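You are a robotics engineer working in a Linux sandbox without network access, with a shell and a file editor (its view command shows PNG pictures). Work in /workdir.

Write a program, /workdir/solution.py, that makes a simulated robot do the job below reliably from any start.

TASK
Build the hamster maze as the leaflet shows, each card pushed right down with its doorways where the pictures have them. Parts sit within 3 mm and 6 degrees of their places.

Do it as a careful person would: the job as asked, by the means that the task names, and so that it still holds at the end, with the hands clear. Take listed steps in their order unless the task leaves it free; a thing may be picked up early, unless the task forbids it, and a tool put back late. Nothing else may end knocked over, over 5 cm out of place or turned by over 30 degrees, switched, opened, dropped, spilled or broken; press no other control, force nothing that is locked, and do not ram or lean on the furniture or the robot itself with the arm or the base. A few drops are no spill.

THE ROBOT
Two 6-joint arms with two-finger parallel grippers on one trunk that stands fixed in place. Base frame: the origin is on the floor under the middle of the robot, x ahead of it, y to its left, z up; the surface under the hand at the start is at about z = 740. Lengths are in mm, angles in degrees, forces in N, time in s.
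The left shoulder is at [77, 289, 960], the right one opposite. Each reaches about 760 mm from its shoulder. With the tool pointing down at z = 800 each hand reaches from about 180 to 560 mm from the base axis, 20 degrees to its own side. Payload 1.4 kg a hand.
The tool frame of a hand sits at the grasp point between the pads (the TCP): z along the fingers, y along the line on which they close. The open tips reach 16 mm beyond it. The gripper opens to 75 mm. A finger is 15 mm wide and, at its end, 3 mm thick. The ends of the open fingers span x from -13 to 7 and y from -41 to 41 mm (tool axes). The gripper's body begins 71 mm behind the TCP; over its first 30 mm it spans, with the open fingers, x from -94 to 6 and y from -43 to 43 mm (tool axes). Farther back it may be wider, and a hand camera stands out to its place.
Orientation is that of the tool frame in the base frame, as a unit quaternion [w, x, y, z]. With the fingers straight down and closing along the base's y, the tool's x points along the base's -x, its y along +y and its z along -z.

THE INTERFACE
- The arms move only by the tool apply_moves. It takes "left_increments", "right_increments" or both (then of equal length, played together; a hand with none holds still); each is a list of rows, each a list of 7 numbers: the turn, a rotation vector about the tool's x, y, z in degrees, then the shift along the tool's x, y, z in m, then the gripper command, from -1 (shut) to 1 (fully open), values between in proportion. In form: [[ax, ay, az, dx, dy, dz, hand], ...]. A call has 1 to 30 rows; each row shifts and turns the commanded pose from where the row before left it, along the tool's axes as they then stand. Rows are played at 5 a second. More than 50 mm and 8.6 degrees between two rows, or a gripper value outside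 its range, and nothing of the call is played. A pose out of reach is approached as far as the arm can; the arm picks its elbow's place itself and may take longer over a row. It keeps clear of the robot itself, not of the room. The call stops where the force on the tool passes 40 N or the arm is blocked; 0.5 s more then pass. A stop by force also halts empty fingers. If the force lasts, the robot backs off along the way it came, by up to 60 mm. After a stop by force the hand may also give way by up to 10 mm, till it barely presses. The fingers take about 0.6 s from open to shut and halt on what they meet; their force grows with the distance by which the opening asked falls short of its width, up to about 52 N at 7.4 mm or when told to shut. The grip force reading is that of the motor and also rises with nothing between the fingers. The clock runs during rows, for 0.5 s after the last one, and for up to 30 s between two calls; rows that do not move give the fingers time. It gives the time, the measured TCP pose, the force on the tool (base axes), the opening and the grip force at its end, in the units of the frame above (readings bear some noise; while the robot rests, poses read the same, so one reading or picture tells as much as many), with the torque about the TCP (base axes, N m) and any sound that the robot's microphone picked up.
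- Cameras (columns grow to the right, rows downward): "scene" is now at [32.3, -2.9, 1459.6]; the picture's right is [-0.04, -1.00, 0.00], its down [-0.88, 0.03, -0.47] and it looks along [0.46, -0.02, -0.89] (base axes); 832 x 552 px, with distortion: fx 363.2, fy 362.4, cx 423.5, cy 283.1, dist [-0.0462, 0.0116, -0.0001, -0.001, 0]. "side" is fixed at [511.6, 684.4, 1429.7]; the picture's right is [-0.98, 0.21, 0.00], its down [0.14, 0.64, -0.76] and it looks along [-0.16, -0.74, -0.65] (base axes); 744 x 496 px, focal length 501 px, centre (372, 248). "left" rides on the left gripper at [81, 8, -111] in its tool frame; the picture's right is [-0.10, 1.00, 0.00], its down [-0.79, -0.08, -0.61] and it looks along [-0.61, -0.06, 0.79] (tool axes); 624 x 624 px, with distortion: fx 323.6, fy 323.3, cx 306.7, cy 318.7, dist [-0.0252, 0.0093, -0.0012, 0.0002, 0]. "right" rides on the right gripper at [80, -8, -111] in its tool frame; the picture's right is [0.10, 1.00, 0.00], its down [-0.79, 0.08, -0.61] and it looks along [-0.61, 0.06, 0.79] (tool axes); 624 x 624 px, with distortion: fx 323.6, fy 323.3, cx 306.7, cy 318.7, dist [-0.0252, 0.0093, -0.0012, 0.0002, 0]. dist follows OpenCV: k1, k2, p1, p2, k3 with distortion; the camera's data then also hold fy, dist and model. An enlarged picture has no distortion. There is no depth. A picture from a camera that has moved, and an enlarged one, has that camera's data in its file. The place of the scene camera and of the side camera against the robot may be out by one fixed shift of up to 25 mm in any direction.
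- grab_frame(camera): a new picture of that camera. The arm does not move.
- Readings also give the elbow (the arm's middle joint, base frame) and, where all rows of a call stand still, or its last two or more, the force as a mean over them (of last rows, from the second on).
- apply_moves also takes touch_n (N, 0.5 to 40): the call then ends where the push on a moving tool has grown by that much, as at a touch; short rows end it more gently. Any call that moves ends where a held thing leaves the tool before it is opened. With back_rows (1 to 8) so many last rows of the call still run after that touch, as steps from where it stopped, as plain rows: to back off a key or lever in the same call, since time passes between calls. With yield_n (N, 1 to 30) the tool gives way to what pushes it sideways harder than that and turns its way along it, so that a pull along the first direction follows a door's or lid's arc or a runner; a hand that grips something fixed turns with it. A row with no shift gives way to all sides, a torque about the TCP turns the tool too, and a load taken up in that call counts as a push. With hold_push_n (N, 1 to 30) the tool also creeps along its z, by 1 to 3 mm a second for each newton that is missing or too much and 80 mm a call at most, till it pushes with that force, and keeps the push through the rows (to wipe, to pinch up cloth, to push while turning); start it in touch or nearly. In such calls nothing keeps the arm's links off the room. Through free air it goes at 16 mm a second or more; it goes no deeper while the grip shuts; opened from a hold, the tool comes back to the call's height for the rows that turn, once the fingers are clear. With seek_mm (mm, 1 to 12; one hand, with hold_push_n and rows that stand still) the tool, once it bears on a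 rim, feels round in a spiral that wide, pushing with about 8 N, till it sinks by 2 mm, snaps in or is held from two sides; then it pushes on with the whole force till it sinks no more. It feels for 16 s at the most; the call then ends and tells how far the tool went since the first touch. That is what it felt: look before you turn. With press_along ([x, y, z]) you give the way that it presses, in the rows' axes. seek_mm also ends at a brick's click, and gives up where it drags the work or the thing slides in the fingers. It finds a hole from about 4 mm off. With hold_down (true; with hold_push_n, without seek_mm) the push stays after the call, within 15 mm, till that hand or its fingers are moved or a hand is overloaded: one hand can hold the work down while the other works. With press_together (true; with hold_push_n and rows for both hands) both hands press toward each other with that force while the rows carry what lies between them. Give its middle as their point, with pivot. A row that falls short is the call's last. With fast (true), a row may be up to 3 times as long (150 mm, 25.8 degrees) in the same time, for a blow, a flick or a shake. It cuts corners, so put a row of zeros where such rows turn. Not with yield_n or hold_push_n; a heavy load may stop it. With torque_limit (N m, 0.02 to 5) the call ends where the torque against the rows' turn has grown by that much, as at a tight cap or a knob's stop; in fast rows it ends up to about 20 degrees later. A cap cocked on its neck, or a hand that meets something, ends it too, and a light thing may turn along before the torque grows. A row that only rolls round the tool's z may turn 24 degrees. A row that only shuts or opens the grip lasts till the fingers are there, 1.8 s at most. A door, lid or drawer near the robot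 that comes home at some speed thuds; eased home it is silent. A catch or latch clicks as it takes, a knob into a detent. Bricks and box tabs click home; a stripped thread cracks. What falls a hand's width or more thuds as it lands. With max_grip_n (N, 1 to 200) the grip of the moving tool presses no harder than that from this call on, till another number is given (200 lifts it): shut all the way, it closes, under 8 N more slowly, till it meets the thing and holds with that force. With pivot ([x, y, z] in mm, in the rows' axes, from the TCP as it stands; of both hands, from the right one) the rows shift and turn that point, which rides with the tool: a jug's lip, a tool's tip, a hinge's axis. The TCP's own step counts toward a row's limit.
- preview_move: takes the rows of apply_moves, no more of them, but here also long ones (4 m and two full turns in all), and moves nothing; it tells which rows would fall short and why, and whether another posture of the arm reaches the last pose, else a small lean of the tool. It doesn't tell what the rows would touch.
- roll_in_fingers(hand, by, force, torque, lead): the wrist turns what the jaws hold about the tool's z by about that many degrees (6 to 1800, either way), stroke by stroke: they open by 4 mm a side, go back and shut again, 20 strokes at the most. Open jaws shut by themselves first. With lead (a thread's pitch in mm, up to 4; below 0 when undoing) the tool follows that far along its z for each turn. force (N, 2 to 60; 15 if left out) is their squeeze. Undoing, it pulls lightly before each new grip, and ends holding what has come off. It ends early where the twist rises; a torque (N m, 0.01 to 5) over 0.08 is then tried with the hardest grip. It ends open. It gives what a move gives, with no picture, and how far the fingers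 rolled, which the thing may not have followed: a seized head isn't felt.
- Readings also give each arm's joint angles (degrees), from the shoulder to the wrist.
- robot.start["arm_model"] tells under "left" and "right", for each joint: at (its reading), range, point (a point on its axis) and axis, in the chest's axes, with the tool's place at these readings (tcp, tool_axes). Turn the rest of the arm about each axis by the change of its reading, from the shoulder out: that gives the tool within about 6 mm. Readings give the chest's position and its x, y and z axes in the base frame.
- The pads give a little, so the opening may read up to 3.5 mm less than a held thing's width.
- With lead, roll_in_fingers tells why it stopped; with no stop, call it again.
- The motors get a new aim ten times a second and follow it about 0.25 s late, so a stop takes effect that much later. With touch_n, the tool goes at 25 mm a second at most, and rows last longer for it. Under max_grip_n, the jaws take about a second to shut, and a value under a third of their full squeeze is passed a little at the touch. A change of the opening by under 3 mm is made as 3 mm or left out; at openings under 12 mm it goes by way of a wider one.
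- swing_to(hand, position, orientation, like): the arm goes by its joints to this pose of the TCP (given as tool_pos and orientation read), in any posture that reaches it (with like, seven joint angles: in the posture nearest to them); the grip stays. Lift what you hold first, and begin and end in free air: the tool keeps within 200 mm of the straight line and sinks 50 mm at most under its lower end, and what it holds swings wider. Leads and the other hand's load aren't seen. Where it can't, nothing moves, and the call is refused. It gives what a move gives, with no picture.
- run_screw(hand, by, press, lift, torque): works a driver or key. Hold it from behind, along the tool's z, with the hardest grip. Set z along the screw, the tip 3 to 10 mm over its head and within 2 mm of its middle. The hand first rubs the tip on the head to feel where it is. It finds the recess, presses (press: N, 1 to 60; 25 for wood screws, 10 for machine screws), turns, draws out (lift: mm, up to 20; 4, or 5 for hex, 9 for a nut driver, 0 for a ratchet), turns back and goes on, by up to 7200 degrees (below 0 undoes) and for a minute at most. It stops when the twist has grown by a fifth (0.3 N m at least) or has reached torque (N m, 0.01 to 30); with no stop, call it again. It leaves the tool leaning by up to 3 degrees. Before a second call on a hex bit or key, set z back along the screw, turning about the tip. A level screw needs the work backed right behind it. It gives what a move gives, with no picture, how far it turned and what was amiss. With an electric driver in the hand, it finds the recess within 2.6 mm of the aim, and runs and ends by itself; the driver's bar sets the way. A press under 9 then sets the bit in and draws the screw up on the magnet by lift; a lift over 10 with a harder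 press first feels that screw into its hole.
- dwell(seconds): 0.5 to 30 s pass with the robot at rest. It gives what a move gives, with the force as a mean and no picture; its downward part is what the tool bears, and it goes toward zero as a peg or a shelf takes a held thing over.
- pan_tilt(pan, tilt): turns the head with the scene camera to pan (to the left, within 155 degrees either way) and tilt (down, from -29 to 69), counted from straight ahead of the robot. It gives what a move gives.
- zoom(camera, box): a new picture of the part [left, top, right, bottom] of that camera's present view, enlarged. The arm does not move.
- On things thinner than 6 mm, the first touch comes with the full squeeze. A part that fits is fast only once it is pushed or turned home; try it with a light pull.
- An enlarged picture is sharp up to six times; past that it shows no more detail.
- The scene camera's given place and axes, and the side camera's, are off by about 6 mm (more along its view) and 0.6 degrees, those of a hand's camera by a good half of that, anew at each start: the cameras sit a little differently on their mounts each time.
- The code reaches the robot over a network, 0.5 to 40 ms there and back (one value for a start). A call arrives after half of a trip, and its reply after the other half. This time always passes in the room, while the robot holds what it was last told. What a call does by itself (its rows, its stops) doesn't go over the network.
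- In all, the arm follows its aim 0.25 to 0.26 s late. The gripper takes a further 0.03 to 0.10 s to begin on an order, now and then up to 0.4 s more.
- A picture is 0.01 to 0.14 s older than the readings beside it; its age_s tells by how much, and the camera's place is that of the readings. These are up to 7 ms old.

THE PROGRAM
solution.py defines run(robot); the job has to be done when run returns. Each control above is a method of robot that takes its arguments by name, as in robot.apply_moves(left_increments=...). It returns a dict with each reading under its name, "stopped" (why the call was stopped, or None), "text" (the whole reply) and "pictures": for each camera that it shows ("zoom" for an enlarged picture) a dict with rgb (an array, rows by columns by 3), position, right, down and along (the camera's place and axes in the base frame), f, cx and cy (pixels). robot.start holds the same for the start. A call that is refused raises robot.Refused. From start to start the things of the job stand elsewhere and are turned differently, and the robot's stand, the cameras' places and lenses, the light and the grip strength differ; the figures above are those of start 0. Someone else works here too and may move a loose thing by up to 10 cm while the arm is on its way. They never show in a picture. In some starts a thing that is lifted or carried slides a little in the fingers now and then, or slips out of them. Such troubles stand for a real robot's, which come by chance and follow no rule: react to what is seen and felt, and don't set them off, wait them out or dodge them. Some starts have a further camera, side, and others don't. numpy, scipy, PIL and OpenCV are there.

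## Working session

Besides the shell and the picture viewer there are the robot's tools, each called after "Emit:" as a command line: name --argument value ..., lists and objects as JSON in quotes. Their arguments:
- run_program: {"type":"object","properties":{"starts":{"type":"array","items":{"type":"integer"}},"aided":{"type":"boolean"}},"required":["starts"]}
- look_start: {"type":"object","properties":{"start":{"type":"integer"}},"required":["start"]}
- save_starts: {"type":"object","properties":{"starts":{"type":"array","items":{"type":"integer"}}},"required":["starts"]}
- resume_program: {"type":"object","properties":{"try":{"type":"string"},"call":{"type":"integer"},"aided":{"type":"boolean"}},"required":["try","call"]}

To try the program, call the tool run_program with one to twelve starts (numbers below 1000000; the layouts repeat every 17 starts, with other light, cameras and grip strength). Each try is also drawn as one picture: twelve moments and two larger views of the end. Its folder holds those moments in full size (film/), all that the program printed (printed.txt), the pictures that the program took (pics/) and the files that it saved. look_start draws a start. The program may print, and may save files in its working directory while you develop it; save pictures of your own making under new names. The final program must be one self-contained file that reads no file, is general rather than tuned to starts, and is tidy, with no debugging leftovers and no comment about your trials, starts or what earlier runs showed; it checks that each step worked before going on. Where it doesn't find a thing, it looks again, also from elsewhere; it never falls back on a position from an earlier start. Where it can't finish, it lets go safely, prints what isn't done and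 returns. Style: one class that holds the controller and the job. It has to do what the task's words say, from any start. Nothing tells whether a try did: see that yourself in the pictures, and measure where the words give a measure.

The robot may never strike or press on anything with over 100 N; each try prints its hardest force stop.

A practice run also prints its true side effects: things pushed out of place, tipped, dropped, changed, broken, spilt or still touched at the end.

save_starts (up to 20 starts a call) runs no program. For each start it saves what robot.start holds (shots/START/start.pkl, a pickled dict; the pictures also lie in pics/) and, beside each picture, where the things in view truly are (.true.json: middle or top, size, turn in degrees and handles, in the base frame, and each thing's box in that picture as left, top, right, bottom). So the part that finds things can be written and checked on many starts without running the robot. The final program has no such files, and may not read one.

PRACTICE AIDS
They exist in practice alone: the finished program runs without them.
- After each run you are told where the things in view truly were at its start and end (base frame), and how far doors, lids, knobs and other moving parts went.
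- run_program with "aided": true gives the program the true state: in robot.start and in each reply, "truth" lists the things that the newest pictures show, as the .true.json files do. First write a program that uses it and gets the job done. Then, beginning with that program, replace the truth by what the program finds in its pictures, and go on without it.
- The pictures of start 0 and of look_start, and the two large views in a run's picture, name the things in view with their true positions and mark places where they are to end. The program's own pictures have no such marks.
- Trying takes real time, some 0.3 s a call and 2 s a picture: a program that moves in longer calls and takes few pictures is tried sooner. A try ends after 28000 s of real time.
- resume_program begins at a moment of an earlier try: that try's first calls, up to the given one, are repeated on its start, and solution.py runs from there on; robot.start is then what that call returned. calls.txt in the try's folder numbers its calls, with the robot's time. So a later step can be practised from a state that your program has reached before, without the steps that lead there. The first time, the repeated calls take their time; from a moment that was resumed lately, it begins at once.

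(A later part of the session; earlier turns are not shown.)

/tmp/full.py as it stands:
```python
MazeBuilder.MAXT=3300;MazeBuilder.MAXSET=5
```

```bash
cd /workdir && cat src/h_job.py src/y_run.py build.py dev/full.py dev/mk.py
```

```text
    # ------------------------------------------------------------ handling

    def giving_way(self, part):
        """The scenery as the fingers meet it at a part: the cards beside a loose one tilt a little in their racks."""
        bodies = [self.maze, self.board, self.room]
        for other in self.parts:
            if other is not part and other.pose is not None:
                gives = part.loose and not other.done and other.feet.max() > 30
                side = np.sign(apply(inv(other.pose), part.pose[:3, 3])[1])
                bodies.append(moved(other.pose @ shift(y=-2.5 * side * gives), other.shape))
        return joined(bodies)

    def pick(self, part):
        """Take a part up; gives the arm that holds it."""
        if not part.known:
            self.find(part)
        move = best_pick(self.arms, part, relief_of(self.giving_way(part)))
        if move.cost >= BARRED:
            raise self.Setback("no hand can bring the " + part.name + " to its place")
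        arm, grasp, width = move.arm, move.tool, move.grasp.width
        part.pose = part.pose @ move.twin
        gape = widest_gape(relief_of(self.scenery(part)), part.pose @ grasp, move.span, 5)
        self.log("PICK", part.name, arm.hand, round(move.cost, 1), "width", width, "span", move.span, "gape", gape, getattr(move, "skew", ""), (part.pose @ grasp)[:3, 2], (part.pose @ grasp)[:3, 3])  #D
        self.set_grip(arm, move.span + gape)
        self.approach(arm, part.pose @ grasp, 45)
        self.follow(arm, part)
        self.descend(arm, shift(z=24) @ part.pose @ grasp, ROUGHLY)
        self.follow(arm, part)
        self.descend(arm, part.pose @ grasp, np.array([2, 0.4 + gape / 20, 4, 1.5, 2, 1.5]), 4)
        self.follow(arm, part)
        self.settle(arm, part.pose @ grasp, pose(FINGERTIP), np.array([1.2, 1.5 if part.loose else 0.7, 1, 1.2, 2, 1]))
        self.log("at grasp", gap(part.pose @ grasp @ pose(FINGERTIP), tool_at(arm) @ pose(FINGERTIP)))  #D
        self.set_grip(arm, 0, max_grip_n=part.squeeze if part.loose or width < 10 else GENTLE)
        self.log("width", arm.width)  #D
        if not max(1.5, width - 4.5) < arm.width < move.span + gape - 1.5:
            part.known = not part.loose
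            self.set_grip(arm, move.span + gape)
            raise self.Setback("the fingers have missed the " + part.name)
        self.take_hold(arm, part, move.grasp.tool)
        return arm

    def rise(self, arm, height):
        self.stroke(arm, shift(z=height) @ tool_at(arm), free=False)

    def release(self, arm, rest):
        """Let go of the part in a hand, which then has the given pose, and draw the hand up."""
        part, arm.held = arm.held, None
        self.play(arm, [arm.joints], free=False)
        gape = widest_gape(relief_of(self.scenery(part)), tool_at(arm), arm.width, max(5, 12.5 - arm.width))
        self.set_grip(arm, arm.width + gape)
        part.pose = rest
        self.rise(arm, 45)

    def set_down(self, arm, place):
        """Put a loose part down on its way."""
        part = arm.held
        self.approach(arm, place.pose @ inv(arm.hold), 45)
        self.watch(arm)
        self.descend(arm, shift(z=12) @ place.pose @ inv(arm.hold), ROUGHLY)
        self.watch(arm)
        for depth in (2, 5, 8):
            self.stroke(arm, shift(z=-depth) @ place.pose @ inv(arm.hold), 3, free=False)
            self.log("set down", gap(place.pose, tool_at(arm) @ arm.hold), (tool_at(arm) @ arm.hold)[2, 3] - place.pose[2, 3])  #D
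            if (tool_at(arm) @ arm.hold)[2, 3] < place.pose[2, 3] + 1:
                break
        self.release(arm, place.rest)
        part.known = False

    def line_up(self, arm, goal, rim, slack, feet):
        """Bring what a hand holds over a goal's rim, onto the arc on which the shoulder alone lets it in.

        The other joints then stay as they are, and add no scatter.
        """
        def hover():
            entering = joints_for(arm, shift(z=rim - 1) @ goal @ inv(arm.hold))[0]
            return tool_at(arm, dipped(arm, entering, arm.hold, goal[2, 3] + rim + HOVER))

        allowed = np.array([*slack * 0.45, 3.5, 1, 0.7, np.degrees(0.45 * slack[1] / max(20, feet[:, 0].max()))])
        self.descend(arm, shift(z=2) @ hover(), ROUGHLY, 3)
        for _ in range(3):
            self.watch(arm) if arm.held else self.look(arm)
            miss = misses(feet, tool_at(arm, dipped(arm, arm.joints, arm.hold, goal[2, 3] + rim - 1)) @ arm.hold, goal)
            self.log("hover", miss[[0, 3]].ravel(), (tool_at(arm) @ arm.hold)[2, 3] - goal[2, 3] - rim)  #D
            if (np.abs(miss[:, :2]) < 0.65 * slack).all():
                break
            self.settle(arm, hover(), arm.hold, allowed, dip=True)

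    def sink(self, arm, goal, rim, entry=np.zeros(3), insist=0.6):
        """Bring what a hand holds down to a goal, in short steps; gives the height at which it stops."""
        hold = arm.hold

        def way(z):
            return pose(entry * np.interp(z - rim, [-25, -8, -3], [0, -1.2, 1])) @ shift(z=z) @ goal @ inv(hold)

        height, stalls = (tool_at(arm) @ hold)[2, 3] - goal[2, 3], 0
        while stalls < 2 and height > 0.5:
            if height > rim - 1.5:
                low = min(height - 3, max(height - 8, rim - 3.5))
                path = list(np.linspace(arm.joints, dipped(arm, arm.joints, hold, goal[2, 3] + low), 3)[1:])
            else:
                path = joints_for(arm, np.array([way(z) for z in np.linspace(height, max(height - 6.5, -4), 5)[1:]]))[0]
            self.play(arm, path, free=False, insist=insist)
            before, height = height, (tool_at(arm) @ hold)[2, 3] - goal[2, 3]
            stalls = stalls + (0.7 if height > rim + 1.5 else 1) if before - height < 1.5 else 0
            self.log("down", gap(goal, tool_at(arm) @ hold))  #D
        return height

    def insert(self, arm, goal, rim):
        """Put the part in a hand into a seat and let go of it; tells whether it went in."""
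        part = arm.held
        self.approach(arm, goal @ inv(arm.hold), max(45, rim + 20))
        self.watch(arm, closely=True)
        for aside in ((0, 0), (0, 0), (0, 0), (1, 0), (-1, 0), (0, 0.5), (0, -0.5)):
            aim = goal @ shift(*part.slack * aside)
            self.line_up(arm, pose(part.entry) @ aim, rim, part.slack, part.feet)
            down = self.sink(arm, aim, rim, part.entry) < 1
            if down or misses(part.feet, self.watch(arm, closely=True), goal)[:, 2].max() < 0.8 * rim - 1:
                self.log("IN", part.name, down)  #D
                self.release(arm, goal)
                return True
            self.log("CAUGHT", misses(part.feet, tool_at(arm) @ arm.hold, goal)[[0, 3]].ravel())  #D
            self.stroke(arm, shift(z=rim + 12) @ goal @ inv(arm.hold), 4, free=False)
        return False

    def put_back(self, arm):
        """Free a hand of a part that will not go in, to take it anew."""
        part = arm.held
        if part.loose:
            self.set_down(arm, best_place(self.arms, arm, relief_of(self.scenery(part)), False))
        elif not self.insert(arm, part.home, RACK_TOP):
            raise self.Setback("the " + part.name + " will not go back into its rack")

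    def press(self, part):
        """Push a card down in its seat with shut fingers, where it stands highest; gives how high it then feels."""
        relief, half = relief_of(self.scenery(part)), part.feet.max()
        spot = np.clip(30 * part.pose[2, 0], -0.6, 0.6) * half
        pushes = [push for yaw in (0, 90) for push in top_grasps(part.top + 3, spot + np.linspace(-0.3, 0.3, 7) * half, (0,), yaw, 4, yaw / 10)]
        costs = np.array([grasp_costs(arm, relief, part.pose, pushes, -3, 15) for arm in self.arms])
        a, k = least(costs + [push.cost + 4 * size(push.tool[:2, 2]) + abs(apply(push.tool, FINGERTIP)[0] - spot) / 15 for push in pushes])
        if costs[a, k] >= BARRED:
            raise self.Setback("no hand can push the " + part.name + " down")
        arm, tool = self.arms[a], part.pose @ pushes[k].tool
        arm.hold = pose(min(TIP_CORNERS, key=lambda corner: apply(tool, corner)[2]), tool[:3, :3].T @ part.goal[:3, :3])
        along = apply(inv(part.goal) @ tool, arm.hold[:3, 3])[0]
        below = part.goal @ shift(along, 0, part.top - 4)
        rim = max(4, apply(inv(below) @ part.pose, (along, 0, part.top))[2])
        self.set_grip(arm, 0, max_grip_n=15)
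        self.approach(arm, tool, 25)
        self.look(arm)
        self.line_up(arm, below, rim + 1, np.array([6, 1.4]), np.zeros((4, 3)))
        high = self.sink(arm, below, rim - 1) - 4
        self.log("pressed", high)  #D
        for aside in (3, -3, 0):
            if high > 1.5:
                high = self.sink(arm, below @ shift(aside), np.inf, insist=2) - 4
                self.log("pressed", high)  #D
        self.rise(arm, 40)
        return high

    def inspect(self, part):
        """Look across a card or the flag in its seat, and correct its pose; gives the doubt about its height."""
        views = []
        if part.feet.max() < 30:
            for arm in self.arms:
                self.park(arm)
            views.append(self.side_view(part, part.goal))
        arm, tool = self.viewpoint(part, [part.goal, part.goal @ spin(2, 180)])
        if arm:
            self.approach(arm, tool, 0)
            views.append(self.look_at(arm, part))
        starts = [shift(z=z) @ part.goal for z in (0, 5, 10, 16, 22, 28, 35, 42)]
        starts += [part.goal @ spin(2, angle) for angle in (-45, -30, -15, 15, 30, 45) if part.swivel > 1]
        fit = max((fit_edges(views, part.shape, start, part.seating, (8, 6, 4, 3, 2, 2)) for start in starts),
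                  key=lambda fit: fit.share - fit.pose[2, 3] / 200)
        self.log("inspect", arm.hand, round(fit.share, 2), int(fit.count), gap(part.goal, fit.pose), fit.doubt)  #D
        part.pose = fit.pose
        if fit.share < 0.5:
            part.known = False
            raise self.Setback("the " + part.name + " is not in its seat")
        return fit.doubt[2]

    def check(self, part):
        """Look at a part that has been let go in its seat, and push a card down that stands high."""
        def height():
            return misses(part.feet, part.pose, part.goal)[:, 2].max()

        if part.loose:
            part.known = False
            self.find(part)
            allowed = [*np.minimum(part.slack + 0.6, 2.5), 2]
            miss = min(np.abs(misses(part.feet, part.pose @ twin, part.goal) / allowed).max() for twin in part.twins)
            part.done = miss < 1 and part.pose[2, 2] > 0.995
            self.log("placed", part.done, miss, part.pose[:3, 3] - part.goal[:3, 3])  #D
            return
        doubt = self.inspect(part)
        if part.swivel > 1:
            part.done = height() < 2.5 and size(gap(part.goal, part.pose)[3:]) < 5
        else:
            part.done = height() + doubt < 2
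            for _ in range(3):
                if not part.done:
                    felt = self.press(part)
                    doubt = self.inspect(part)
                    part.done = felt < 2 and height() < 1.5 + 2 * doubt or height() + doubt < 2
        self.log("placed", part.done)  #D
        part.pose = part.goal if part.done else part.pose

    def advance(self, part):
        """Bring a part to its goal, or a move nearer to it."""
        arm = next((arm for arm in self.arms if arm.held is part), None) or self.pick(part)
        place = best_place(self.arms, arm, relief_of(self.scenery(part)), True)
        self.log("PLACE", round(place.cost, 1), place.pose[:3, 3], place.pose[:3, 2], place.rest is None)  #D
        if place.rest is not None:
            self.set_down(arm, place)
        elif self.insert(arm, place.pose, part.rim):
            self.check(part)
        else:
            self.put_back(arm)
            raise self.Setback("the " + part.name + " has not gone into its seat")

    def recover(self):
        """Draw the hands up after a setback, and mark the posture that led to it."""
        if self.latest:
            self.latest[0].shunned.append(self.latest[1])
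        for arm in self.arms:
            if arm.held and arm.width < arm.held_width - 2:
                part, frame, arm.held = arm.held, tool_at(arm) @ arm.hold, None
                part.pose, part.known = shift(z=-frame[2, 3]) @ frame, False
            if tool_at(arm)[2, 3] < 100:
                self.rise(arm, 45)

    def do_step(self, parts):
        """Work on the parts of one of the leaflet's steps, each in turn, until all are in place."""
        while not all(part.done for part in parts):
            waiting = [arm.held for arm in self.arms if arm.held] or [part for part in parts if not part.done]
            part = max(waiting, key=lambda part: min(part.patience, PATIENCE - 5))
            if part.patience <= 0:
                raise self.Setback("the " + part.name + " will not go to its place")
            part.patience -= 1
            try:
                self.advance(part)
            except self.troubles as setback:
                self.log("SETBACK", setback)  #D
                self.setback()  #D
                part.patience -= 1
                self.recover()
        for arm in self.arms:
            arm.shunned = []

    def prepare(self):
        """Find the cameras' places on the hands, the kit and the loose parts."""
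        for arm in self.arms:
            self.find_mount(arm)
        self.find_kit()
        for arm in self.arms:
            self.look(arm)
        self.survey()

    def let_go(self, arm):
        """Free a hand when the job is given up: the part goes back, or else down on what is under it."""
        try:
            self.put_back(arm)
        except self.troubles:
            if arm.held:
                room = headroom(relief_of(self.scenery()), apply(tool_at(arm), self.hand_skin(arm)), 0).min()
                self.stroke(arm, shift(z=-max(0, room)) @ tool_at(arm), free=False)
                self.release(arm, tool_at(arm) @ arm.hold)

    def build(self):
        try:
            self.prepare()
            steps = [self.parts[:3]] + [[part] for part in self.parts[3:]]
            steps = [steps[k] for k in self.STEPS]  #D
            for parts in steps:
                self.do_step(parts)
        except self.troubles as trouble:
            print("Stopped, as", trouble)
        for arm in sorted(self.arms, key=lambda arm: not arm.held):
            try:
                if arm.held:
                    self.let_go(arm)
                self.park(arm)
            except self.troubles as trouble:
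                print("The", arm.hand, "hand is not clear, as", trouble)
        undone = [part.name for part in self.parts if not part.done]
        print("Not in place: " + ", ".join(undone) if undone else "The maze is built.")


def run(robot):
    MazeBuilder(robot).build()
import glob,sys,re
s=''.join(open(f).read() for f in sorted(glob.glob('/workdir/src/[a-y]*_*.py')))
if 'final' in sys.argv: s=''.join(l for l in s.splitlines(True) if not l.rstrip().endswith('#D'))
else: s+=open('/workdir/dev/hook.py').read()
open('/workdir/solution.py','w').write(s);compile(s,'solution.py','exec');print(len(s.splitlines()),'lines')
MazeBuilder.MAXT=6000;MazeBuilder.MAXSET=5
import sys,subprocess
subprocess.run(['python3','/workdir/build.py'])
s=open('/workdir/solution.py').read()+''.join(open(f).read() for f in sys.argv[1:])
open('/workdir/solution.py','w').write(s);compile(s,'s','exec')
```

```bash
cd /workdir && ./L 64 | awk '{n=$1+0} n>=20 && n<=165' | cut -c1-220 | head -120; cat dev/hook.py
```

```text
 20 overview 0.8 [-0.05 -0.02 0.12 0.01 0.04 0.]
 21 sighting purple cup [-14 362 9] 0.8 [-17. 361.38 11.]
 21 sighting right hurdle [-142 234 9] 1.15 [-148.17 238.86 9.]
 21 sighting left hurdle [-62 410 9] 0.99 [-53.86 410.39 -8.]
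 21 route 1 0.0 45
 25 look left 0.84 1256 [0.85 -0.37 -2.1 -0.01 -0.53 -0.14] [0.12 0.08 0.15 0.02]
 26 examine purple cup [-17. 361.38 11.] 0.84 78 0.93 [-17.26 361.15 11.] [0. 0. 1.] [(1.0, 0), (0.66, 180), (0.55, 88), (0.5, 88)]
 26 study [1. 0.66 0.55 0.5]
 26 PICK purple cup left 9.8 width 30.5 span 30.5 gape 22 [0.55 -0.33 -0.77] [-25.44 366.01 23.9]
 27 route 1 0.0 23
 30 look left 0.76 604 [0.38 -0.11 1.11 0.04 0.01 -0.15] [0.09 0.11 0.13 0.03]
 31 follow 0.77 62 0.71 [0.58 0.08 0.06]
 36 look left 0.77 618 [-0.02 0.18 -0.47 -0.12 0.18 -0.04] [0.06 0.1 0.12 0.03]
 37 follow 0.75 63 0.8 [0.75 -0.26 0.05]
 40 look left 0.79 480 [-0.03 0.33 -0.7 -0.13 0.07 -0.15] [0.07 0.12 0.13 0.04]
 41 follow 0.64 52 0.69 [2.79 -0.08 0.61]
 49 at grasp [-0.24 1.18 -0.13 -0.11 0.2 0.09]
 50 width 29.4
 51 look left 0.81 467 [-0.3 0.31 -0. -0.1 -0.03 0.03] [0.08 0.11 0.11 0.04]
 51 TRUE purple treat cup [-15. 364. 11.] yaw -104.0 tilt 0 foot 0.0
 52 gripped 0.72 50 [0.64 -0.48 0.16 -0.89 -0.45 0.14] [0.85 0.54 0.24 0.45 0.42 3.97] [-0.02 -0.03 0.06 -0.32 0.84 0.46]
 52 gripped 0.7 47 [0.72 -0.57 0.14 -0.66 -0.68 0.1] [0.86 0.53 0.24 0.45 0.41 3.98] [-0.04 -0.02 0.04 -0.38 0.91 0.44]
 52 gripped 0.64 43 [0.2 -0.14 0.13 -1.64 -1.94 0.15] [0.85 0.57 0.25 0.53 0.47 3.97] [-0.57 -0.25 0.2 -0.79 2.5 0.83]
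 55 look left 0.71 564 [0.84 -0.26 0.18 0.18 0.2 -0.13] [0.08 0.11 0.14 0.03]
 55 held 0.61 51 [-0. 0.08 -0.24 -0.02 0. -0.02] slid 0.64 53 [-0.04 -0.23 0.01] 0.03 
 55 TRUE held minus est [-0.59 0.06 -0.39] tilt 1 est 0.62
 55 PLACE 6.0 [62. -93. 6.] [0. 0. 1.] True
 55 route 4 0.0 79
 59 look left 0.77 617 [0.63 -2.5 -0.94 0.2 -0.39 0.04] [0.11 0.07 0.06 0.04]
 62 overview 0.8 [-0.09 -0.03 0.44 0.06 -0.08 0.02]
 63 side view scene 0.92 690 [-0.09 0.21 0.37 0.03 -0.04 -0.02] [0.17 0.06 0.25]
 63 closely 0.6 50 [0.1 -0.01 0.19 0.04 -0.04 0.] slid 0.69 48 [-9.33 3.94 13.61] 18.24 SLID
 63 held 0.72 50 [-0. -0.08 -0. 0.06 0. 0.04] slid 0.72 50 [-0.01 -0.09 0.35] 0.25 
 63 TRUE held minus est [-5.47 4.65 4.37] tilt 1 est 13.14
 74 look left 0.73 370 [-0.29 -0.26 -0.49 0.02 -0.17 0.03] [0.07 0.06 0.05 0.14]
 74 held 0.48 33 [-0. -0.06 0.1 0.07 -0. 0.04] slid 0.53 39 [0. 0.49 -4.74] 4.92 
 74 TRUE held minus est [-5.44 5.74 3.73] tilt 13 est 0.78
 74 hover [-1.4 -0.65 2.55 -1.4 -0.65 2.55] 9.67
 76 down [-0.57 -0.57 5.34 -0.17 0.18 0.11]
 78 down [-1.7 -0.7 1.93 -0.22 0.55 0.12]
 80 down [3.69 -0.15 0.51 -0.05 -0.95 0.05]
 82 down [3.92 -0.05 0.51 0.03 -1.1 0.01]
 82 IN purple cup True
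 87 route 1 0.0 61
 90 route 1 0.0 52
 94 look right 0.84 673 [-1.2 -7.71 0.46 1.17 0.22 -0.36] [0.09 0.06 0.09 0.02]
 94 TRUE purple treat cup [59. -90. 19.] yaw -120.0 tilt 10 foot 5.0
 95 examine purple cup [62. -93. 17.] 0.55 34 0.37 [57.41 -91.32 21.14] [0.94 0.35 0.03] [(0.52, 88), (0.49, 88), (0.43, 0), (0.35, 88)]
 96 examine purple cup [66. -81. 9.] 0.53 32 0.37 [57.55 -91.57 21.14] [0.92 0.4 0.03] [(0.5, 88), (0.49, 88), (0.43, 88), (0.39, 88)]
 97 examine purple cup [88. -95. 9.] 0.53 33 0.39 [62.04 -89.09 17.] [-0. -0. -1.] [(0.39, 180), (0.38, 0), (0.37, 88), (0.36, 88)]
 97 route 1 0.0 46
 101 look right 0.86 1251 [1.68 0.12 0.25 -0.12 0.44 0.08] [0.07 0.06 0.06 0.02]
 102 examine purple cup [62. -93. 17.] 0.48 48 0.44 [60.56 -91.52 17.] [0. 0. 1.] [(0.52, 0), (0.43, 145), (0.38, 88), (0.38, 88)]
 103 examine purple cup [42. -85. 9.] 0.41 41 0.4 [58.92 -95.62 21.8] [0.22 0.56 0.8] [(0.34, 37), (0.32, 38), (0.32, 88), (0.3, 88)]
 103 route 1 0.0 73
 109 overview 0.8 [-0.02 0.02 0.09 -0.01 0.04 -0.01]
 116 overview 0.78 [-1.83 -3.96 -0.28 -0.25 -0.04 -0.]
 120 sighting purple cup [88 -112 9] 0.67 [73.96 -95.72 21.14]
 123 overview 0.85 [2.34 3.16 1.8 0.25 -0.14 0.04]
 126 sighting purple cup [88 -110 9] 0.6 [73.86 -95.37 21.14]
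 127 sighting purple cup [88 -110 9] 0.62 [75.23 -92.67 21.14]
 127 route 1 0.0 54
 131 look right 0.85 954 [0.03 0.33 0.04 -0.17 -0.12 -0.07] [0.11 0.06 0.08 0.02]
 132 examine purple cup [73.96 -95.72 21.14] 0.43 38 0.81 [61.1 -89.7 17.] [0. 0. 1.] [(0.57, 0), (0.56, 88), (0.54, 88), (0.48, 138)]
 133 examine purple cup [74. -84. 9.] 0.5 33 0.75 [58.06 -91.17 21.14] [0.93 0.38 0.03] [(0.59, 88), (0.57, 0), (0.5, 88), (0.44, 180)]
 134 examine purple cup [48. -82. 9.] 0.54 32 0.78 [58.48 -91.3 21.14] [0.91 0.42 0.03] [(0.63, 88), (0.54, 0), (0.52, 180), (0.51, 88)]
 134 study [0.63 0.54 0.52 0.51]
 134 route 1 0.0 45
 138 look right 0.85 1273 [0.52 -0.01 -0.16 0.07 0.15 0.] [0.07 0.06 0.06 0.02]
 139 examine purple cup [58.48 -91.3 21.14] 0.52 55 0.5 [60.57 -91.47 17.] [0. 0. 1.] [(0.58, 0), (0.43, 88), (0.42, 88), (0.4, 180)]
 140 examine purple cup [66. -95. 9.] 0.53 57 0.46 [60.61 -91.47 17.] [0. 0. 1.] [(0.58, 0), (0.46, 138), (0.43, 180), (0.38, 88)]
 141 examine purple cup [40. -93. 9.] 0.47 50 0.5 [57.91 -89.28 17.] [0. 0. 1.] [(0.53, 0), (0.44, 88), (0.39, 39), (0.39, 180)]
 142 examine purple cup [68. -69. 9.] 0.47 46 0.35 [58.7 -85.01 21.57] [0.18 -0.59 0.79] [(0.38, 38), (0.37, 88), (0.32, 42), (0.3, 88)]
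 142 route 1 0.0 73
 145 route 1 0.0 52
 149 look left 0.77 614 [0.92 0.33 -0.19 -0.01 -0.12 0.07] [0.15 0.16 0.14 0.04]
 150 examine purple cup [58.48 -91.3 21.14] 0.49 33 0.76 [58.82 -88.59 21.14] [0.19 -0.98 0.03] [(0.59, 88), (0.55, 88), (0.53, 88), (0.52, 0)]
 151 examine purple cup [62. -95. 9.] 0.49 33 0.78 [58.86 -88.46 21.14] [0.21 -0.98 0.03] [(0.6, 88), (0.55, 88), (0.52, 0), (0.51, 88)]
 152 examine purple cup [48. -117. 9.] 0.48 31 0.79 [60.64 -87.1 21.14] [-0.88 -0.47 0.03] [(0.59, 88), (0.58, 88), (0.52, 88), (0.49, 92)]
 153 examine purple cup [76. -117. 9.] 0.5 34 0.67 [58.8 -88.51 21.14] [0.22 -0.97 0.03] [(0.57, 88), (0.56, 88), (0.5, 0), (0.48, 92)]
 153 placed False 7.38 [-13.48 -2.94 14.76]
 153 PICK purple cup left 19.9 width 22 span 22 gape 9 [0.24 -0.44 -0.87] [55.02 -85.04 35.49]
 154 route 1 0.0 14
 157 look left 0.78 625 [0.17 0.45 0.23 0.06 -0.12 0.1] [0.1 0.07 0.08 0.03]
 158 follow 0.35 24 0.64 [2.83 -0.09 0.07]
 158 SETBACK the purple cup is not where it was
 160 route 1 0.0 54
 162 route 1 0.0 52

import pickle,time,traceback,os
np.set_printoptions(precision=2,suppress=True,linewidth=220)
_TC={};MazeBuilder.STEPS=range(9);MazeBuilder.PRESS=False;_TR={};_NEW=[];_F=open('log.txt','w');_K=[];_T=[];_t0=time.time()
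def _log(self,*a): print('%4d'%getattr(self,'_n',0),*[round(float(x),2) if isinstance(x,(float,np.floating)) else x for x in a],flush=True,file=_F)
def _keep(self,arm,view):
    _K.append(dict(n=self._n,pic=self._p,hand=arm.hand,camera=view.camera,tool=view.tool,width=arm.width,held=arm.held and self.parts.index(arm.held) if False else next((i for i,p in enumerate(self.parts) if p is arm.held),None),hold=arm.hold,poses=[p.pose for p in self.parts],joints=arm.joints,errors=arm.errors,mount=arm.mount))
    for name,c,t in _NEW:
        if any(a.held and a.held.name.split()[0 if 'hurdle' not in a.held.name else 1] in name and size(c-(tool_at(a)@a.hold)[:3,3])<90 for a in self.arms): continue
        old=[o for o in _TR.setdefault(name,[]) if np.abs(o[0]-c).max()<1.5 and abs(o[1][0]-t['yaw'])<2 and abs(o[1][1]-t['tilt'])<2]
        if not old:
            if len(_TR[name])>('hurdle' in name): self.log('   TRUE',name,c,'yaw',t['yaw'],'tilt',t['tilt'],'foot',t['foot_top_z'][0]-757)
            _TR[name]=_TR[name][-2 if 'hurdle' in name else 99:]+[(c,(t['yaw'],t['tilt']))]
def _truth(self,arm,tool):
    for name,c,t in _NEW:
        if arm.held.name.split()[0 if 'hurdle' not in arm.held.name else 1] in name:
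            P=tool@arm.hold;m=apply(P,arm.held.middle if arm.held.loose else [18,0,57.5] if arm.held.name=='flag' else arm.held.shape.middles[0])
            if size(c-m)<40: self.log('   TRUE held minus est',c-m,'tilt',t['tilt'],'est',np.degrees(np.arccos(P[2,2].clip(-1,1))))
def _keep_side(self,view,part,frame): _K.append(dict(_K[-1],n=self._n,pic=self._p,camera=view.camera,side=True,screen=vars(view.screen),frame=frame,part=[i for i,p in enumerate(self.parts) if p is part][0]))
MazeBuilder.truth=_truth;MazeBuilder.keep_side=_keep_side
def _trace(self,arm,path,start,free,reply):
    _T.append(dict(n=self._n,hand=arm.hand,start=start,goal=path[-1],steps=len(path),end=arm.joints,aim=arm.aim,free=free,friction=arm.friction.copy(),F=reply[arm.hand+'_force']))
MazeBuilder.MAXSET=3;MazeBuilder.MAXT=1500;_S=[]
def _setback(self):
    _S.append(1)
    if len(_S)>=self.MAXSET: raise RuntimeError('too many setbacks')
MazeBuilder.setback=_setback;MazeBuilder.log=_log;MazeBuilder.keep=_keep;MazeBuilder.trace=_trace
class _Spy:
    def __init__(s,robot): s.r=robot;s.start=robot.start;s.Refused=robot.Refused;MazeBuilder._n=0;MazeBuilder._p=0
    def __getattr__(s,name):
        def call(**kw):
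            if time.time()-_t0>MazeBuilder.MAXT: raise RuntimeError('too long')
            t=time.time();r=getattr(s.r,name)(**kw);_TC[name]=_TC.get(name,0)+time.time()-t;MazeBuilder._n+=1
            if r['pictures']: MazeBuilder._p+=1
            if r['pictures'] and 'truth' in r:
                o=np.array([t for t in s.start['truth'] if 'blue' in t['name']][0]['centre'])-[15,190,0];_NEW[:]=[(t['name'],np.array(t['centre'])-[o[0],o[1],757],t) for t in r['truth'] if 'yaw' in t]
            snd=[l for l in r['text'].split('\n') if 'sound' in l or 'microphone' in l or 'left the' in l]
            if r.get('stopped'): print('STOPPED',MazeBuilder._n,r['stopped'],file=_F)
            if snd: print('SOUND',MazeBuilder._n,snd,file=_F)
            return r
        return call
_run=run
def run(robot):
    try: _run(_Spy(robot))
    except (RuntimeError,MazeBuilder.Setback) as e: print('ABORT',e)
    except Exception: print(traceback.format_exc()[-700:])
    finally: pickle.dump((_K,_T),open('log.pkl','wb'));print('real',round(time.time()-_t0),'cpu',round(time.process_time()),{k:round(v) for k,v in _TC.items()});print('\n'*0)
```

```bash
cd /workdir && cat dev/t74.py; cat dev/v.py | head -60; cat dev/lib.py; ls runs | tail -30; cat L Q; for s in 61 62 63 64 65 66; do echo == $s; ./L $s | grep -E "PICK|closely|SLID|TRUE held" | awk '/PICK/{p=($0~/cup|hurdle/)} p' | grep -A2 -E "PICK|closely" | grep -v "^--" | cut -c1-150 | grep -B1 -A1 closely | head -40; done
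```

```text
exec(open('/workdir/dev/lib.py').read())
MazeBuilder.log=lambda s,*a:print('   ',*[round(float(x),2) if isinstance(x,float) else x for x in a])
import re
for a in sys.argv[1:]:
    s,n=a.split(':');n=int(n);d=[d for d in sorted(glob.glob('/workdir/runs/0[23]*_start'+s)) if glob.glob(d+'/log.txt') and int(d.split('/')[-1][:3])<36][-1]
    R=Run(d.split('/workdir/')[1]);k=[k for k in R.K if k['n']==n and k.get('side')][0];h=[q for q in R.K if q['n']<n and q['hand']==k['hand'] and not q.get('side')][-1]
    part=kit_parts()[h['held']];v=R.view(h['n']);v.tool=h['tool']
    side=make_view(loadpic(R.files[n]));side.camera=k['camera'];side.screen=Bag(**k['screen'])
    l=[l for l in open(d+'/log.txt') if l.split()[:3]==[str(n),'TRUE','held']][0];nxt=[q for q in R.K if q['n']>n][0]
    true=apply(h['tool']@nxt['hold'],part.middle)+np.array(re.search(r'\[(.*?)\]',l).group(1).split(),float)
    hold=h['hold'];print(a,part.name,'before',true-apply(v.tool@hold,part.middle),l.split(']')[1].strip())
    for views in ([v,side],[v]):
        hold=refit_hold(views,part,hold);print('   ->',true-apply(v.tool@hold,part.middle),np.degrees(np.arccos((v.tool@hold)[2,2])))
# usage: v.py start n1 n2 ... : overlays of looks at those call numbers
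import sys;A=sys.argv[1:]
exec(open('/workdir/dev/lib.py').read())
run=sorted(glob.glob('/workdir/runs/*_start'+A[0]))[-1] if not A[0].startswith('runs') else A[0]
K,T=pickle.load(open(run+'/log.pkl','rb'));fs=sorted(f for f in glob.glob(run+'/pics/*.png') if '/000_' not in f);parts=kit_parts();ims=[]
for a in A[1:]:
    n,*z=a.split(':');k=min(K,key=lambda k:abs(k['n']-int(n)));v=make_view(loadpic(fs[k['pic']-1]));v.camera=k['camera'];zoom=float(z[0]) if z else 1
    if len(z)>1: im=cv2.resize(v.rgb[:,:,::-1].astype(np.uint8),None,fx=zoom,fy=zoom,interpolation=cv2.INTER_CUBIC)
    else:
      im=overlay(v,joined([maze_shape(),board_shape()]),np.eye(4),k=zoom,col=(255,255,0))
      for i,(p,P) in enumerate(zip(parts,k['poses'])):
        if i==k['held']: P=k['tool']@k['hold']
        if P is not None and (p.loose or i==k['held']): overlay(v,p.shape,P,im,(0,255,0),zoom)
    c=np.clip((project(v,apply(k['tool'],[0,0,12]))*zoom).astype(int),312,np.array(im.shape[1::-1])-312);im=im[c[1]-312:c[1]+312,c[0]-312:c[0]+312].copy()
    cv2.putText(im,str(k['n']),(5,25),0,.8,(0,0,255),2);ims.append(im)
sheet(ims,min(3,len(ims)),w=520 if len(ims)>2 else None)
import glob,pickle,json,time,sys
_s=''.join(open(_f).read() for _f in sorted(glob.glob('/workdir/src/[a-y]*_*.py')));open('/tmp/all.py','w').write(_s);exec(compile(_s,'/tmp/all.py','exec'))
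np.set_printoptions(precision=2,suppress=True,linewidth=190)
def loadpic(path):
    path=path.replace('.png','').replace('.json','')
    d=json.load(open(path+'.json'));d['rgb']=cv2.imread(path+'.png')[:,:,::-1].copy()
    return d
LAY=[(373,-40),(373,60),(473,10),(423,10),(373,-40),(473,60),(473,110),(423,10),(373,60),(523,-40),(373,110),(473,-40),(373,160),(423,60),(423,110),(423,160),(423,160)]
def overlay(view,body,frame,im=None,col=(255,0,255),k=1):
    if im is None: im=cv2.resize(view.rgb[:,:,::-1].astype(np.uint8),None,fx=k,fy=k,interpolation=cv2.INTER_CUBIC)
    P,T=in_sight(view,body,frame,9999)
    if len(P):
      for a,b in zip(project(view,apply(frame,P-T*.7)),project(view,apply(frame,P+T*.7))): cv2.line(im,tuple((((a+.5)*k-.5)*16).astype(int)),tuple((((b+.5)*k-.5)*16).astype(int)),col,1,16,4)
    return im
def sheet(ims,n,path='/tmp/a.png',w=None):
    if w: ims=[cv2.resize(i,(w,round(w*ims[0].shape[0]/ims[0].shape[1])),interpolation=cv2.INTER_AREA) for i in ims]
    ims=list(ims)+[np.zeros_like(ims[0])]*(-len(ims)%n)
    cv2.imwrite(path,np.vstack([np.hstack(ims[i:i+n]) for i in range(0,len(ims),n)]))
def rpose(r,h):
    q=r[h+'_orientation'];return pose(r[h+'_tool_pos'],Rotation.from_quat([*q[1:],q[0]]).as_matrix())
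def fullkit():
    L=[maze_shape(),board_shape()]
    for y,d in((190,(-93,31,93)),(252,(-93,-31,93))): L.append(moved(shift(15,y),card_shape(121,56,d,(-62,0,62))))
    for y,d in((-180,(-62,)),(-232,(-62,62)),(-284,(0,62))): L.append(moved(shift(35,y),card_shape(90,56,d,(),(-31,31))))
    for x in(0,75): L.append(moved(shift(x,-345)@spin(2,-90),card_shape(24,76)))
    L.append(moved(shift(100,345)@spin(2,-90),flag_shape()))
    return joined(L)
def coarse(v,K,F,pivot):
    eye=v.camera
    g=np.arange(-7.5,7.6,1.25)
    tr=[eye@nudge(np.array([0,0,0,a,b,c]))@inv(eye)@F for a in g for b in g for c in np.arange(-6,6.1,2)]
    rk=rank_poses(v,K,F,tr,5);best=None;used=[]
    for T in rk:
        if any(np.abs(gap(T,U)[3:]).max()<1.5 for U in used): continue
        used.append(T)
        f=fit_edges([v],K,T,[15,15,15,3,3,3],[14,10,7,5,3,2,2],apply(inv(F),pivot),700)
        if best is None or f.share>best.share: best=f;best.n=len(used)
        if len(used)>=5 or best.share>.6: break
    return best
def load_data(run):
    D=pickle.load(open(run+'/data.pkl','rb'));fs=sorted(f for f in glob.glob(run+'/pics/*.png') if '/000_' not in f)
    n=int(run.split('start')[1]);cx,cy=LAY[n%17]
    for t in D['things']: t['p']=np.array(t['centre'])-[cx,cy,757]
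    for v in D['views']:
        v['file']=fs[v['pic']-1]
    D['n']=n;D['room']=Bag(**D['room']);return D
def data_view(v):
    w=make_view(loadpic(v['file']));w.camera=v['camera'];w.screen=Bag(**v['screen']);return w
DATA=sorted(glob.glob('/workdir/runs/01[34]_start*'))
class Run:
    def __init__(s,name):
        s.dir=sorted(glob.glob('/workdir/runs/*_start'+name))[-1] if not name.startswith('runs') else '/workdir/'+name
        s.K,s.T=pickle.load(open(s.dir+'/log.pkl','rb'))[:2];fs=sorted(f for f in glob.glob(s.dir+'/pics/*.png') if '/000_' not in f)
        s.files=dict(zip([int(l.split()[0]) for l in open(s.dir+'/calls.txt') if l.split()[-1] in('grab_frame','zoom')],fs))
    def view(s,n,without=None):
        """the picture of call n (look or hand zoom) with corrected camera; screen = hand + scenery"""
        n=min(s.files,key=lambda m:abs(m-n));k=[k for k in s.K if k['n']<=n][-1];base=make_view(loadpic(s.files[k['n']]));v=make_view(loadpic(s.files[n]))
        v.camera=k['camera']@inv(base.given)@v.given;v.k=k;parts=kit_parts();v.parts=parts;v.n=n
        v.scen=solid(joined([maze_shape(),board_shape()]+[moved(P,p.shape) for i,(p,P) in enumerate(zip(parts,k['poses'])) if P is not None and i!=without and i!=k['held']]))
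        v.screen=joined([moved(k['tool'],hand_shape(k['width'])),v.scen]);return v
def crop(v,body,frame,mid,k=2,r=200,label=''):
    im=overlay(v,body,frame,k=k,col=(0,255,0));c=(project(v,apply(frame,mid))*k).astype(int);im=np.pad(im,((r,r),(r,r),(0,0)));im=im[c[1]:c[1]+2*r,c[0]:c[0]+2*r].copy();cv2.putText(im,label,(5,22),0,.6,(0,0,255),2);return im
031_start59
032_start26
032_start32
033_start35
033_start38
033_start51
033_start76
034_start110
034_start43
034_start60
034_start93
035_start127
035_start45
035_start46
035_start47
035_start48
035_start49
035_start50
035_start77
036_start48
037_start46
037_start48
038_start52
038_start57
039_start61
039_start62
039_start63
039_start64
039_start65
039_start66
#!/bin/bash
# usage: ./L start  -> log of the newest run of that start
d=$(ls -d /workdir/runs/*_start$1 | tail -1); sed 's/array//g; s/np.float64//g; s/  */ /g; s/\[ /[/g; s/ \]/]/g' $d/log.txt
#!/bin/bash
# one line per move
./L $1 | awk '$2=="PICK"{printf "\n%s %s %s %s",$1,$3,$4,($4=="left"||$4=="right")?$5:$5" "$6} $2=="CAUGHT"{printf " C@%s",$1} $2=="IN"{printf " IN%s",($NF=="True")?"":"(high)"} $2=="set"{printf " set"} $2=="pressed"{printf " p%s",$3} $2=="placed"{printf " %s %s",$3,$4} $2=="SETBACK"||$1=="STOPPED"||$1=="SOUND"||$2=="SHORT"||$2=="REFUSED"{printf "\n   !! %s\n",substr($0,1,150)} /SLID/{printf " SLID@%s",$1} END{print ""}'
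== 61
 108 TRUE held minus est [0.42 0.23 0.08] tilt 1 est 1.4
 116 closely 0.75 76 [-0.03 0.02 0.25 0. -0.21 0.] slid 0.76 77 [-0. 0.19 -0.38] 0.23 
 116 TRUE held minus est [0.29 -0.91 -0.55] tilt 0 est 0.49
--
 164 TRUE held minus est [-0.2 -0.11 0.31] tilt 1 est 0.26
 172 closely 0.86 137 [0.21 0.06 -0.1 -0.05 0.3 0.47] slid 0.86 137 [0.2 -0.1 0.38] 0.06 
 172 TRUE held minus est [0.54 -0.51 -0.2] tilt 1 est 0.74
--
 339 TRUE held minus est [0.75 -0.03 0.45] tilt 0 est 0.13
 347 closely 0.85 132 [0.08 -0.11 1.65 0.13 -0.2 -0.01] slid 0.84 130 [0.11 1.77 -0.22] 0.24 
 347 TRUE held minus est [0.33 -0.69 -0.55] tilt 1 est 0.67
== 62
 150 TRUE held minus est [0.89 0.43 -0.19] tilt 0 est 0.64
 157 closely 0.77 80 [0.02 -0.05 -0.1 0.02 0.02 -0.01] slid 0.77 80 [0. -0.02 0.11] 0.19 
 157 TRUE held minus est [-0.15 0.95 0.37] tilt 1 est 0.11
--
 206 TRUE held minus est [-0.52 0.02 0.] tilt 1 est 0.74
 214 closely 0.85 167 [-0.41 -0.03 0.98 -0.11 0.01 0.22] slid 0.85 167 [-0.41 1. -0.01] 0.04 
 214 TRUE held minus est [-0.63 0.68 -0.23] tilt 1 est 1.21
--
 285 TRUE held minus est [-0.58 0.14 -0.15] tilt 1 est 0.52
 293 closely 0.9 172 [-0.09 -0.02 0.58 0.11 0.26 0.12] slid 0.89 171 [-0.12 0.62 0.39] 0.1 
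 293 TRUE held minus est [-0.31 -0.07 0.1] tilt 1 est 0.5
== 63
 97 TRUE held minus est [0.12 -0.06 0.61] tilt 88 est 89.06
 105 closely 0.69 48 [0.29 0.01 -0.32 0.08 -1.72 0.01] slid 0.79 34 [-4.14 0.84 3.69] 11.98 SLID
 105 TRUE held minus est [-3.64 3.14 0.88] tilt 1 est 3.43
 114 TRUE held minus est [-3.08 3.75 1.53] tilt 5 est 0.83
 125 closely 0.6 30 [0.2 0.1 -0.79 0.1 -0.22 -0.05] slid 0.85 28 [2.6 -0.56 3.66] 9.83 SLID
 125 TRUE held minus est [-1.48 1.5 1.33] tilt 2 est 3.69
--
 228 TRUE held minus est [-0.25 -0.68 0.49] tilt 1 est 0.96
 236 closely 0.8 131 [-0.13 0.04 0.18 -0.03 0.1 0.28] slid 0.85 141 [-0.13 0.47 0.11] 0.52 
 236 TRUE held minus est [0.45 0.36 -0.19] tilt 1 est 0.63
--
 293 TRUE held minus est [0.51 -0.15 0.43] tilt 1 est 1.63
 301 closely 0.76 102 [0.55 0.01 0.37 -0.04 0.05 -0.06] slid 0.83 117 [0.53 1.61 0.33] 2.38 
 301 TRUE held minus est [-0.47 -0.68 -1.18] tilt 1 est 0.3
== 64
 55 TRUE held minus est [-0.59 0.06 -0.39] tilt 1 est 0.62
 63 closely 0.6 50 [0.1 -0.01 0.19 0.04 -0.04 0.] slid 0.69 48 [-9.33 3.94 13.61] 18.24 SLID
 63 TRUE held minus est [-5.47 4.65 4.37] tilt 1 est 13.14
--
 314 TRUE held minus est [-1.16 0.79 1.38] tilt 10 est 1.71
 321 closely 0.64 66 [-0.05 -0.03 -0.41 0.01 0.02 -0.01] slid 0.84 87 [-0.02 -1.83 -8.03] 6.23 SLID
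 321 TRUE held minus est [0.4 0.47 1.51] tilt 10 est 8.24
 328 TRUE held minus est [-0.58 0.7 0.56] tilt 2 est 0.43
 346 closely 0.88 91 [-0.01 -0.01 0. -0.13 -0.5 -0.] slid 0.87 90 [-0.06 -0.33 -1.81] 0.96 
 346 TRUE held minus est [-0.53 -0.08 1.09] tilt 2 est 0.46
 353 TRUE held minus est [-0.52 0.61 0.38] tilt 1 est 0.22
 377 closely 0.86 89 [-0.07 -0.03 -0.2 -0.02 -0.61 -0.01] slid 0.85 88 [-0.1 -0.48 -1.23] 0.58 
 377 TRUE held minus est [0.28 0.7 0.64] tilt 1 est 0.59
 384 TRUE held minus est [0.19 0.25 0.35] tilt 2 est 1.64
 402 closely 0.85 88 [-0.03 -0.02 -0.16 0.02 -0.36 -0.] slid 0.85 88 [-0.06 -0.32 -0.6] 0.29 
 402 TRUE held minus est [0.31 -0.19 0.78] tilt 1 est 0.36
 409 TRUE held minus est [-0.08 -0.04 0.86] tilt 1 est 0.76
 420 closely 0.86 89 [0.02 -0.01 0.07 0.01 -0.18 -0.] slid 0.85 88 [0.02 0.07 -0.24] 0.05 
 420 TRUE held minus est [0.26 0.43 0.39] tilt 0 est 0.27
 427 TRUE held minus est [-0.21 0.15 0.54] tilt 1 est 0.94
 438 closely 0.88 89 [-0.02 -0.02 -0.09 0.05 -0.08 -0.] slid 0.88 89 [-0.03 -0.15 -0.13] 0.09 
 438 TRUE held minus est [0.18 -0.3 0.03] tilt 0 est 0.35
 443 TRUE held minus est [0.09 0.19 0.07] tilt 1 est 0.68
 457 closely 0.91 92 [-0.06 -0.02 -0.18 0.01 0.04 -0.01] slid 0.9 91 [-0.08 -0.25 0.03] 0.1 
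 457 TRUE held minus est [0.58 0.01 0.16] tilt 1 est 0.46
 466 TRUE held minus est [0.51 0.14 -0.] tilt 1 est 1.01
 477 closely 0.86 88 [0.03 -0. 0.07 -0.01 -0.06 -0.] slid 0.86 88 [0.03 0.1 -0.07] 0.03 
 477 TRUE held minus est [-0.18 -0.41 0.45] tilt 1 est 0.49
--
 522 TRUE held minus est [0.3 0.51 -0.23] tilt 0 est 0.43
 530 closely 0.79 80 [0. 0.01 0.04 -0.02 -0.07 0.] slid 0.79 80 [-0.01 0.14 -0.01] 0.21 
 530 TRUE held minus est [0.21 0.36 0.2] tilt 1 est 0.61
--
 587 TRUE held minus est [-0.02 -0.41 0.05] tilt 0 est 0.25
 595 closely 0.83 143 [-1.05 -0.05 1.36 0.16 0.4 -0.] slid 0.8 133 [-1.07 1.41 0.41] 0.27 
 595 TRUE held minus est [0.37 -0.37 -0.33] tilt 0 est 0.28
--
 661 TRUE held minus est [-0.44 -0.19 1.44] tilt 0 est 2.68
 669 closely 0.87 184 [0.2 0.03 -0.61 0.02 0.65 0.22] slid 0.88 185 [0.13 -0.56 0.88] 0.16 
 669 TRUE held minus est [0.62 0.42 -0.09] tilt 1 est 0.66
== 65
 50 TRUE held minus est [-0.53 0.56 0.23] tilt 1 est 1.06
 58 closely 0.68 59 [-0.56 -0.14 -0.17 0.07 0.18 0.07] slid 0.66 58 [-1.3 -0.05 0.53] 1.52 
 58 TRUE held minus est [-0.44 0.56 -0.25] tilt 2 est 0.78
--
 112 TRUE held minus est [-0.46 0.88 -0.14] tilt 0 est 0.37
 120 closely 0.9 143 [0.6 0.02 -0.33 0.04 0.35 0.04] slid 0.9 142 [0.58 -0.35 0.42] 0.05 
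 120 TRUE held minus est [0.33 -0.12 0.03] tilt 1 est 0.71
--
 173 TRUE held minus est [-0.14 0.44 0.53] tilt 1 est 0.95
 181 closely 0.8 142 [0.17 -0.11 1.7 0.08 -0.1 0.04] slid 0.8 143 [0.16 1.78 -0.01] 0.14 
 181 TRUE held minus est [-0.33 -0.09 -1.05] tilt 0 est 0.46
== 66
 51 TRUE held minus est [-0.41 0.92 0.44] tilt 0 est 0.38
 59 closely 0.7 66 [-0.05 0.1 0.08 0.04 -0.37 -0.05] slid 0.71 67 [-0.57 0.38 -0.77] 1.87 
 59 TRUE held minus est [0.03 -0.04 0.19] tilt 0 est 0.59
--
 116 TRUE held minus est [-0.09 0.23 -0.16] tilt 1 est 0.46
 124 closely 0.83 158 [0. -0.04 0.65 0.06 0.51 0.29] slid 0.84 161 [-0.04 0.6 0.69] 0.16 
 124 TRUE held minus est [-0.56 -0.15 -0.6] tilt 0 est 0.3
--
 187 TRUE held minus est [-0.3 0.25 -0.77] tilt 0 est 0.28
 195 closely 0.89 154 [0.03 -0.03 0.36 -0.13 -0.02 -0.06] slid 0.89 154 [0.03 0.37 -0.] 0.04 
 195 TRUE held minus est [-0.27 -0.17 0.26] tilt 0 est 0.27
```

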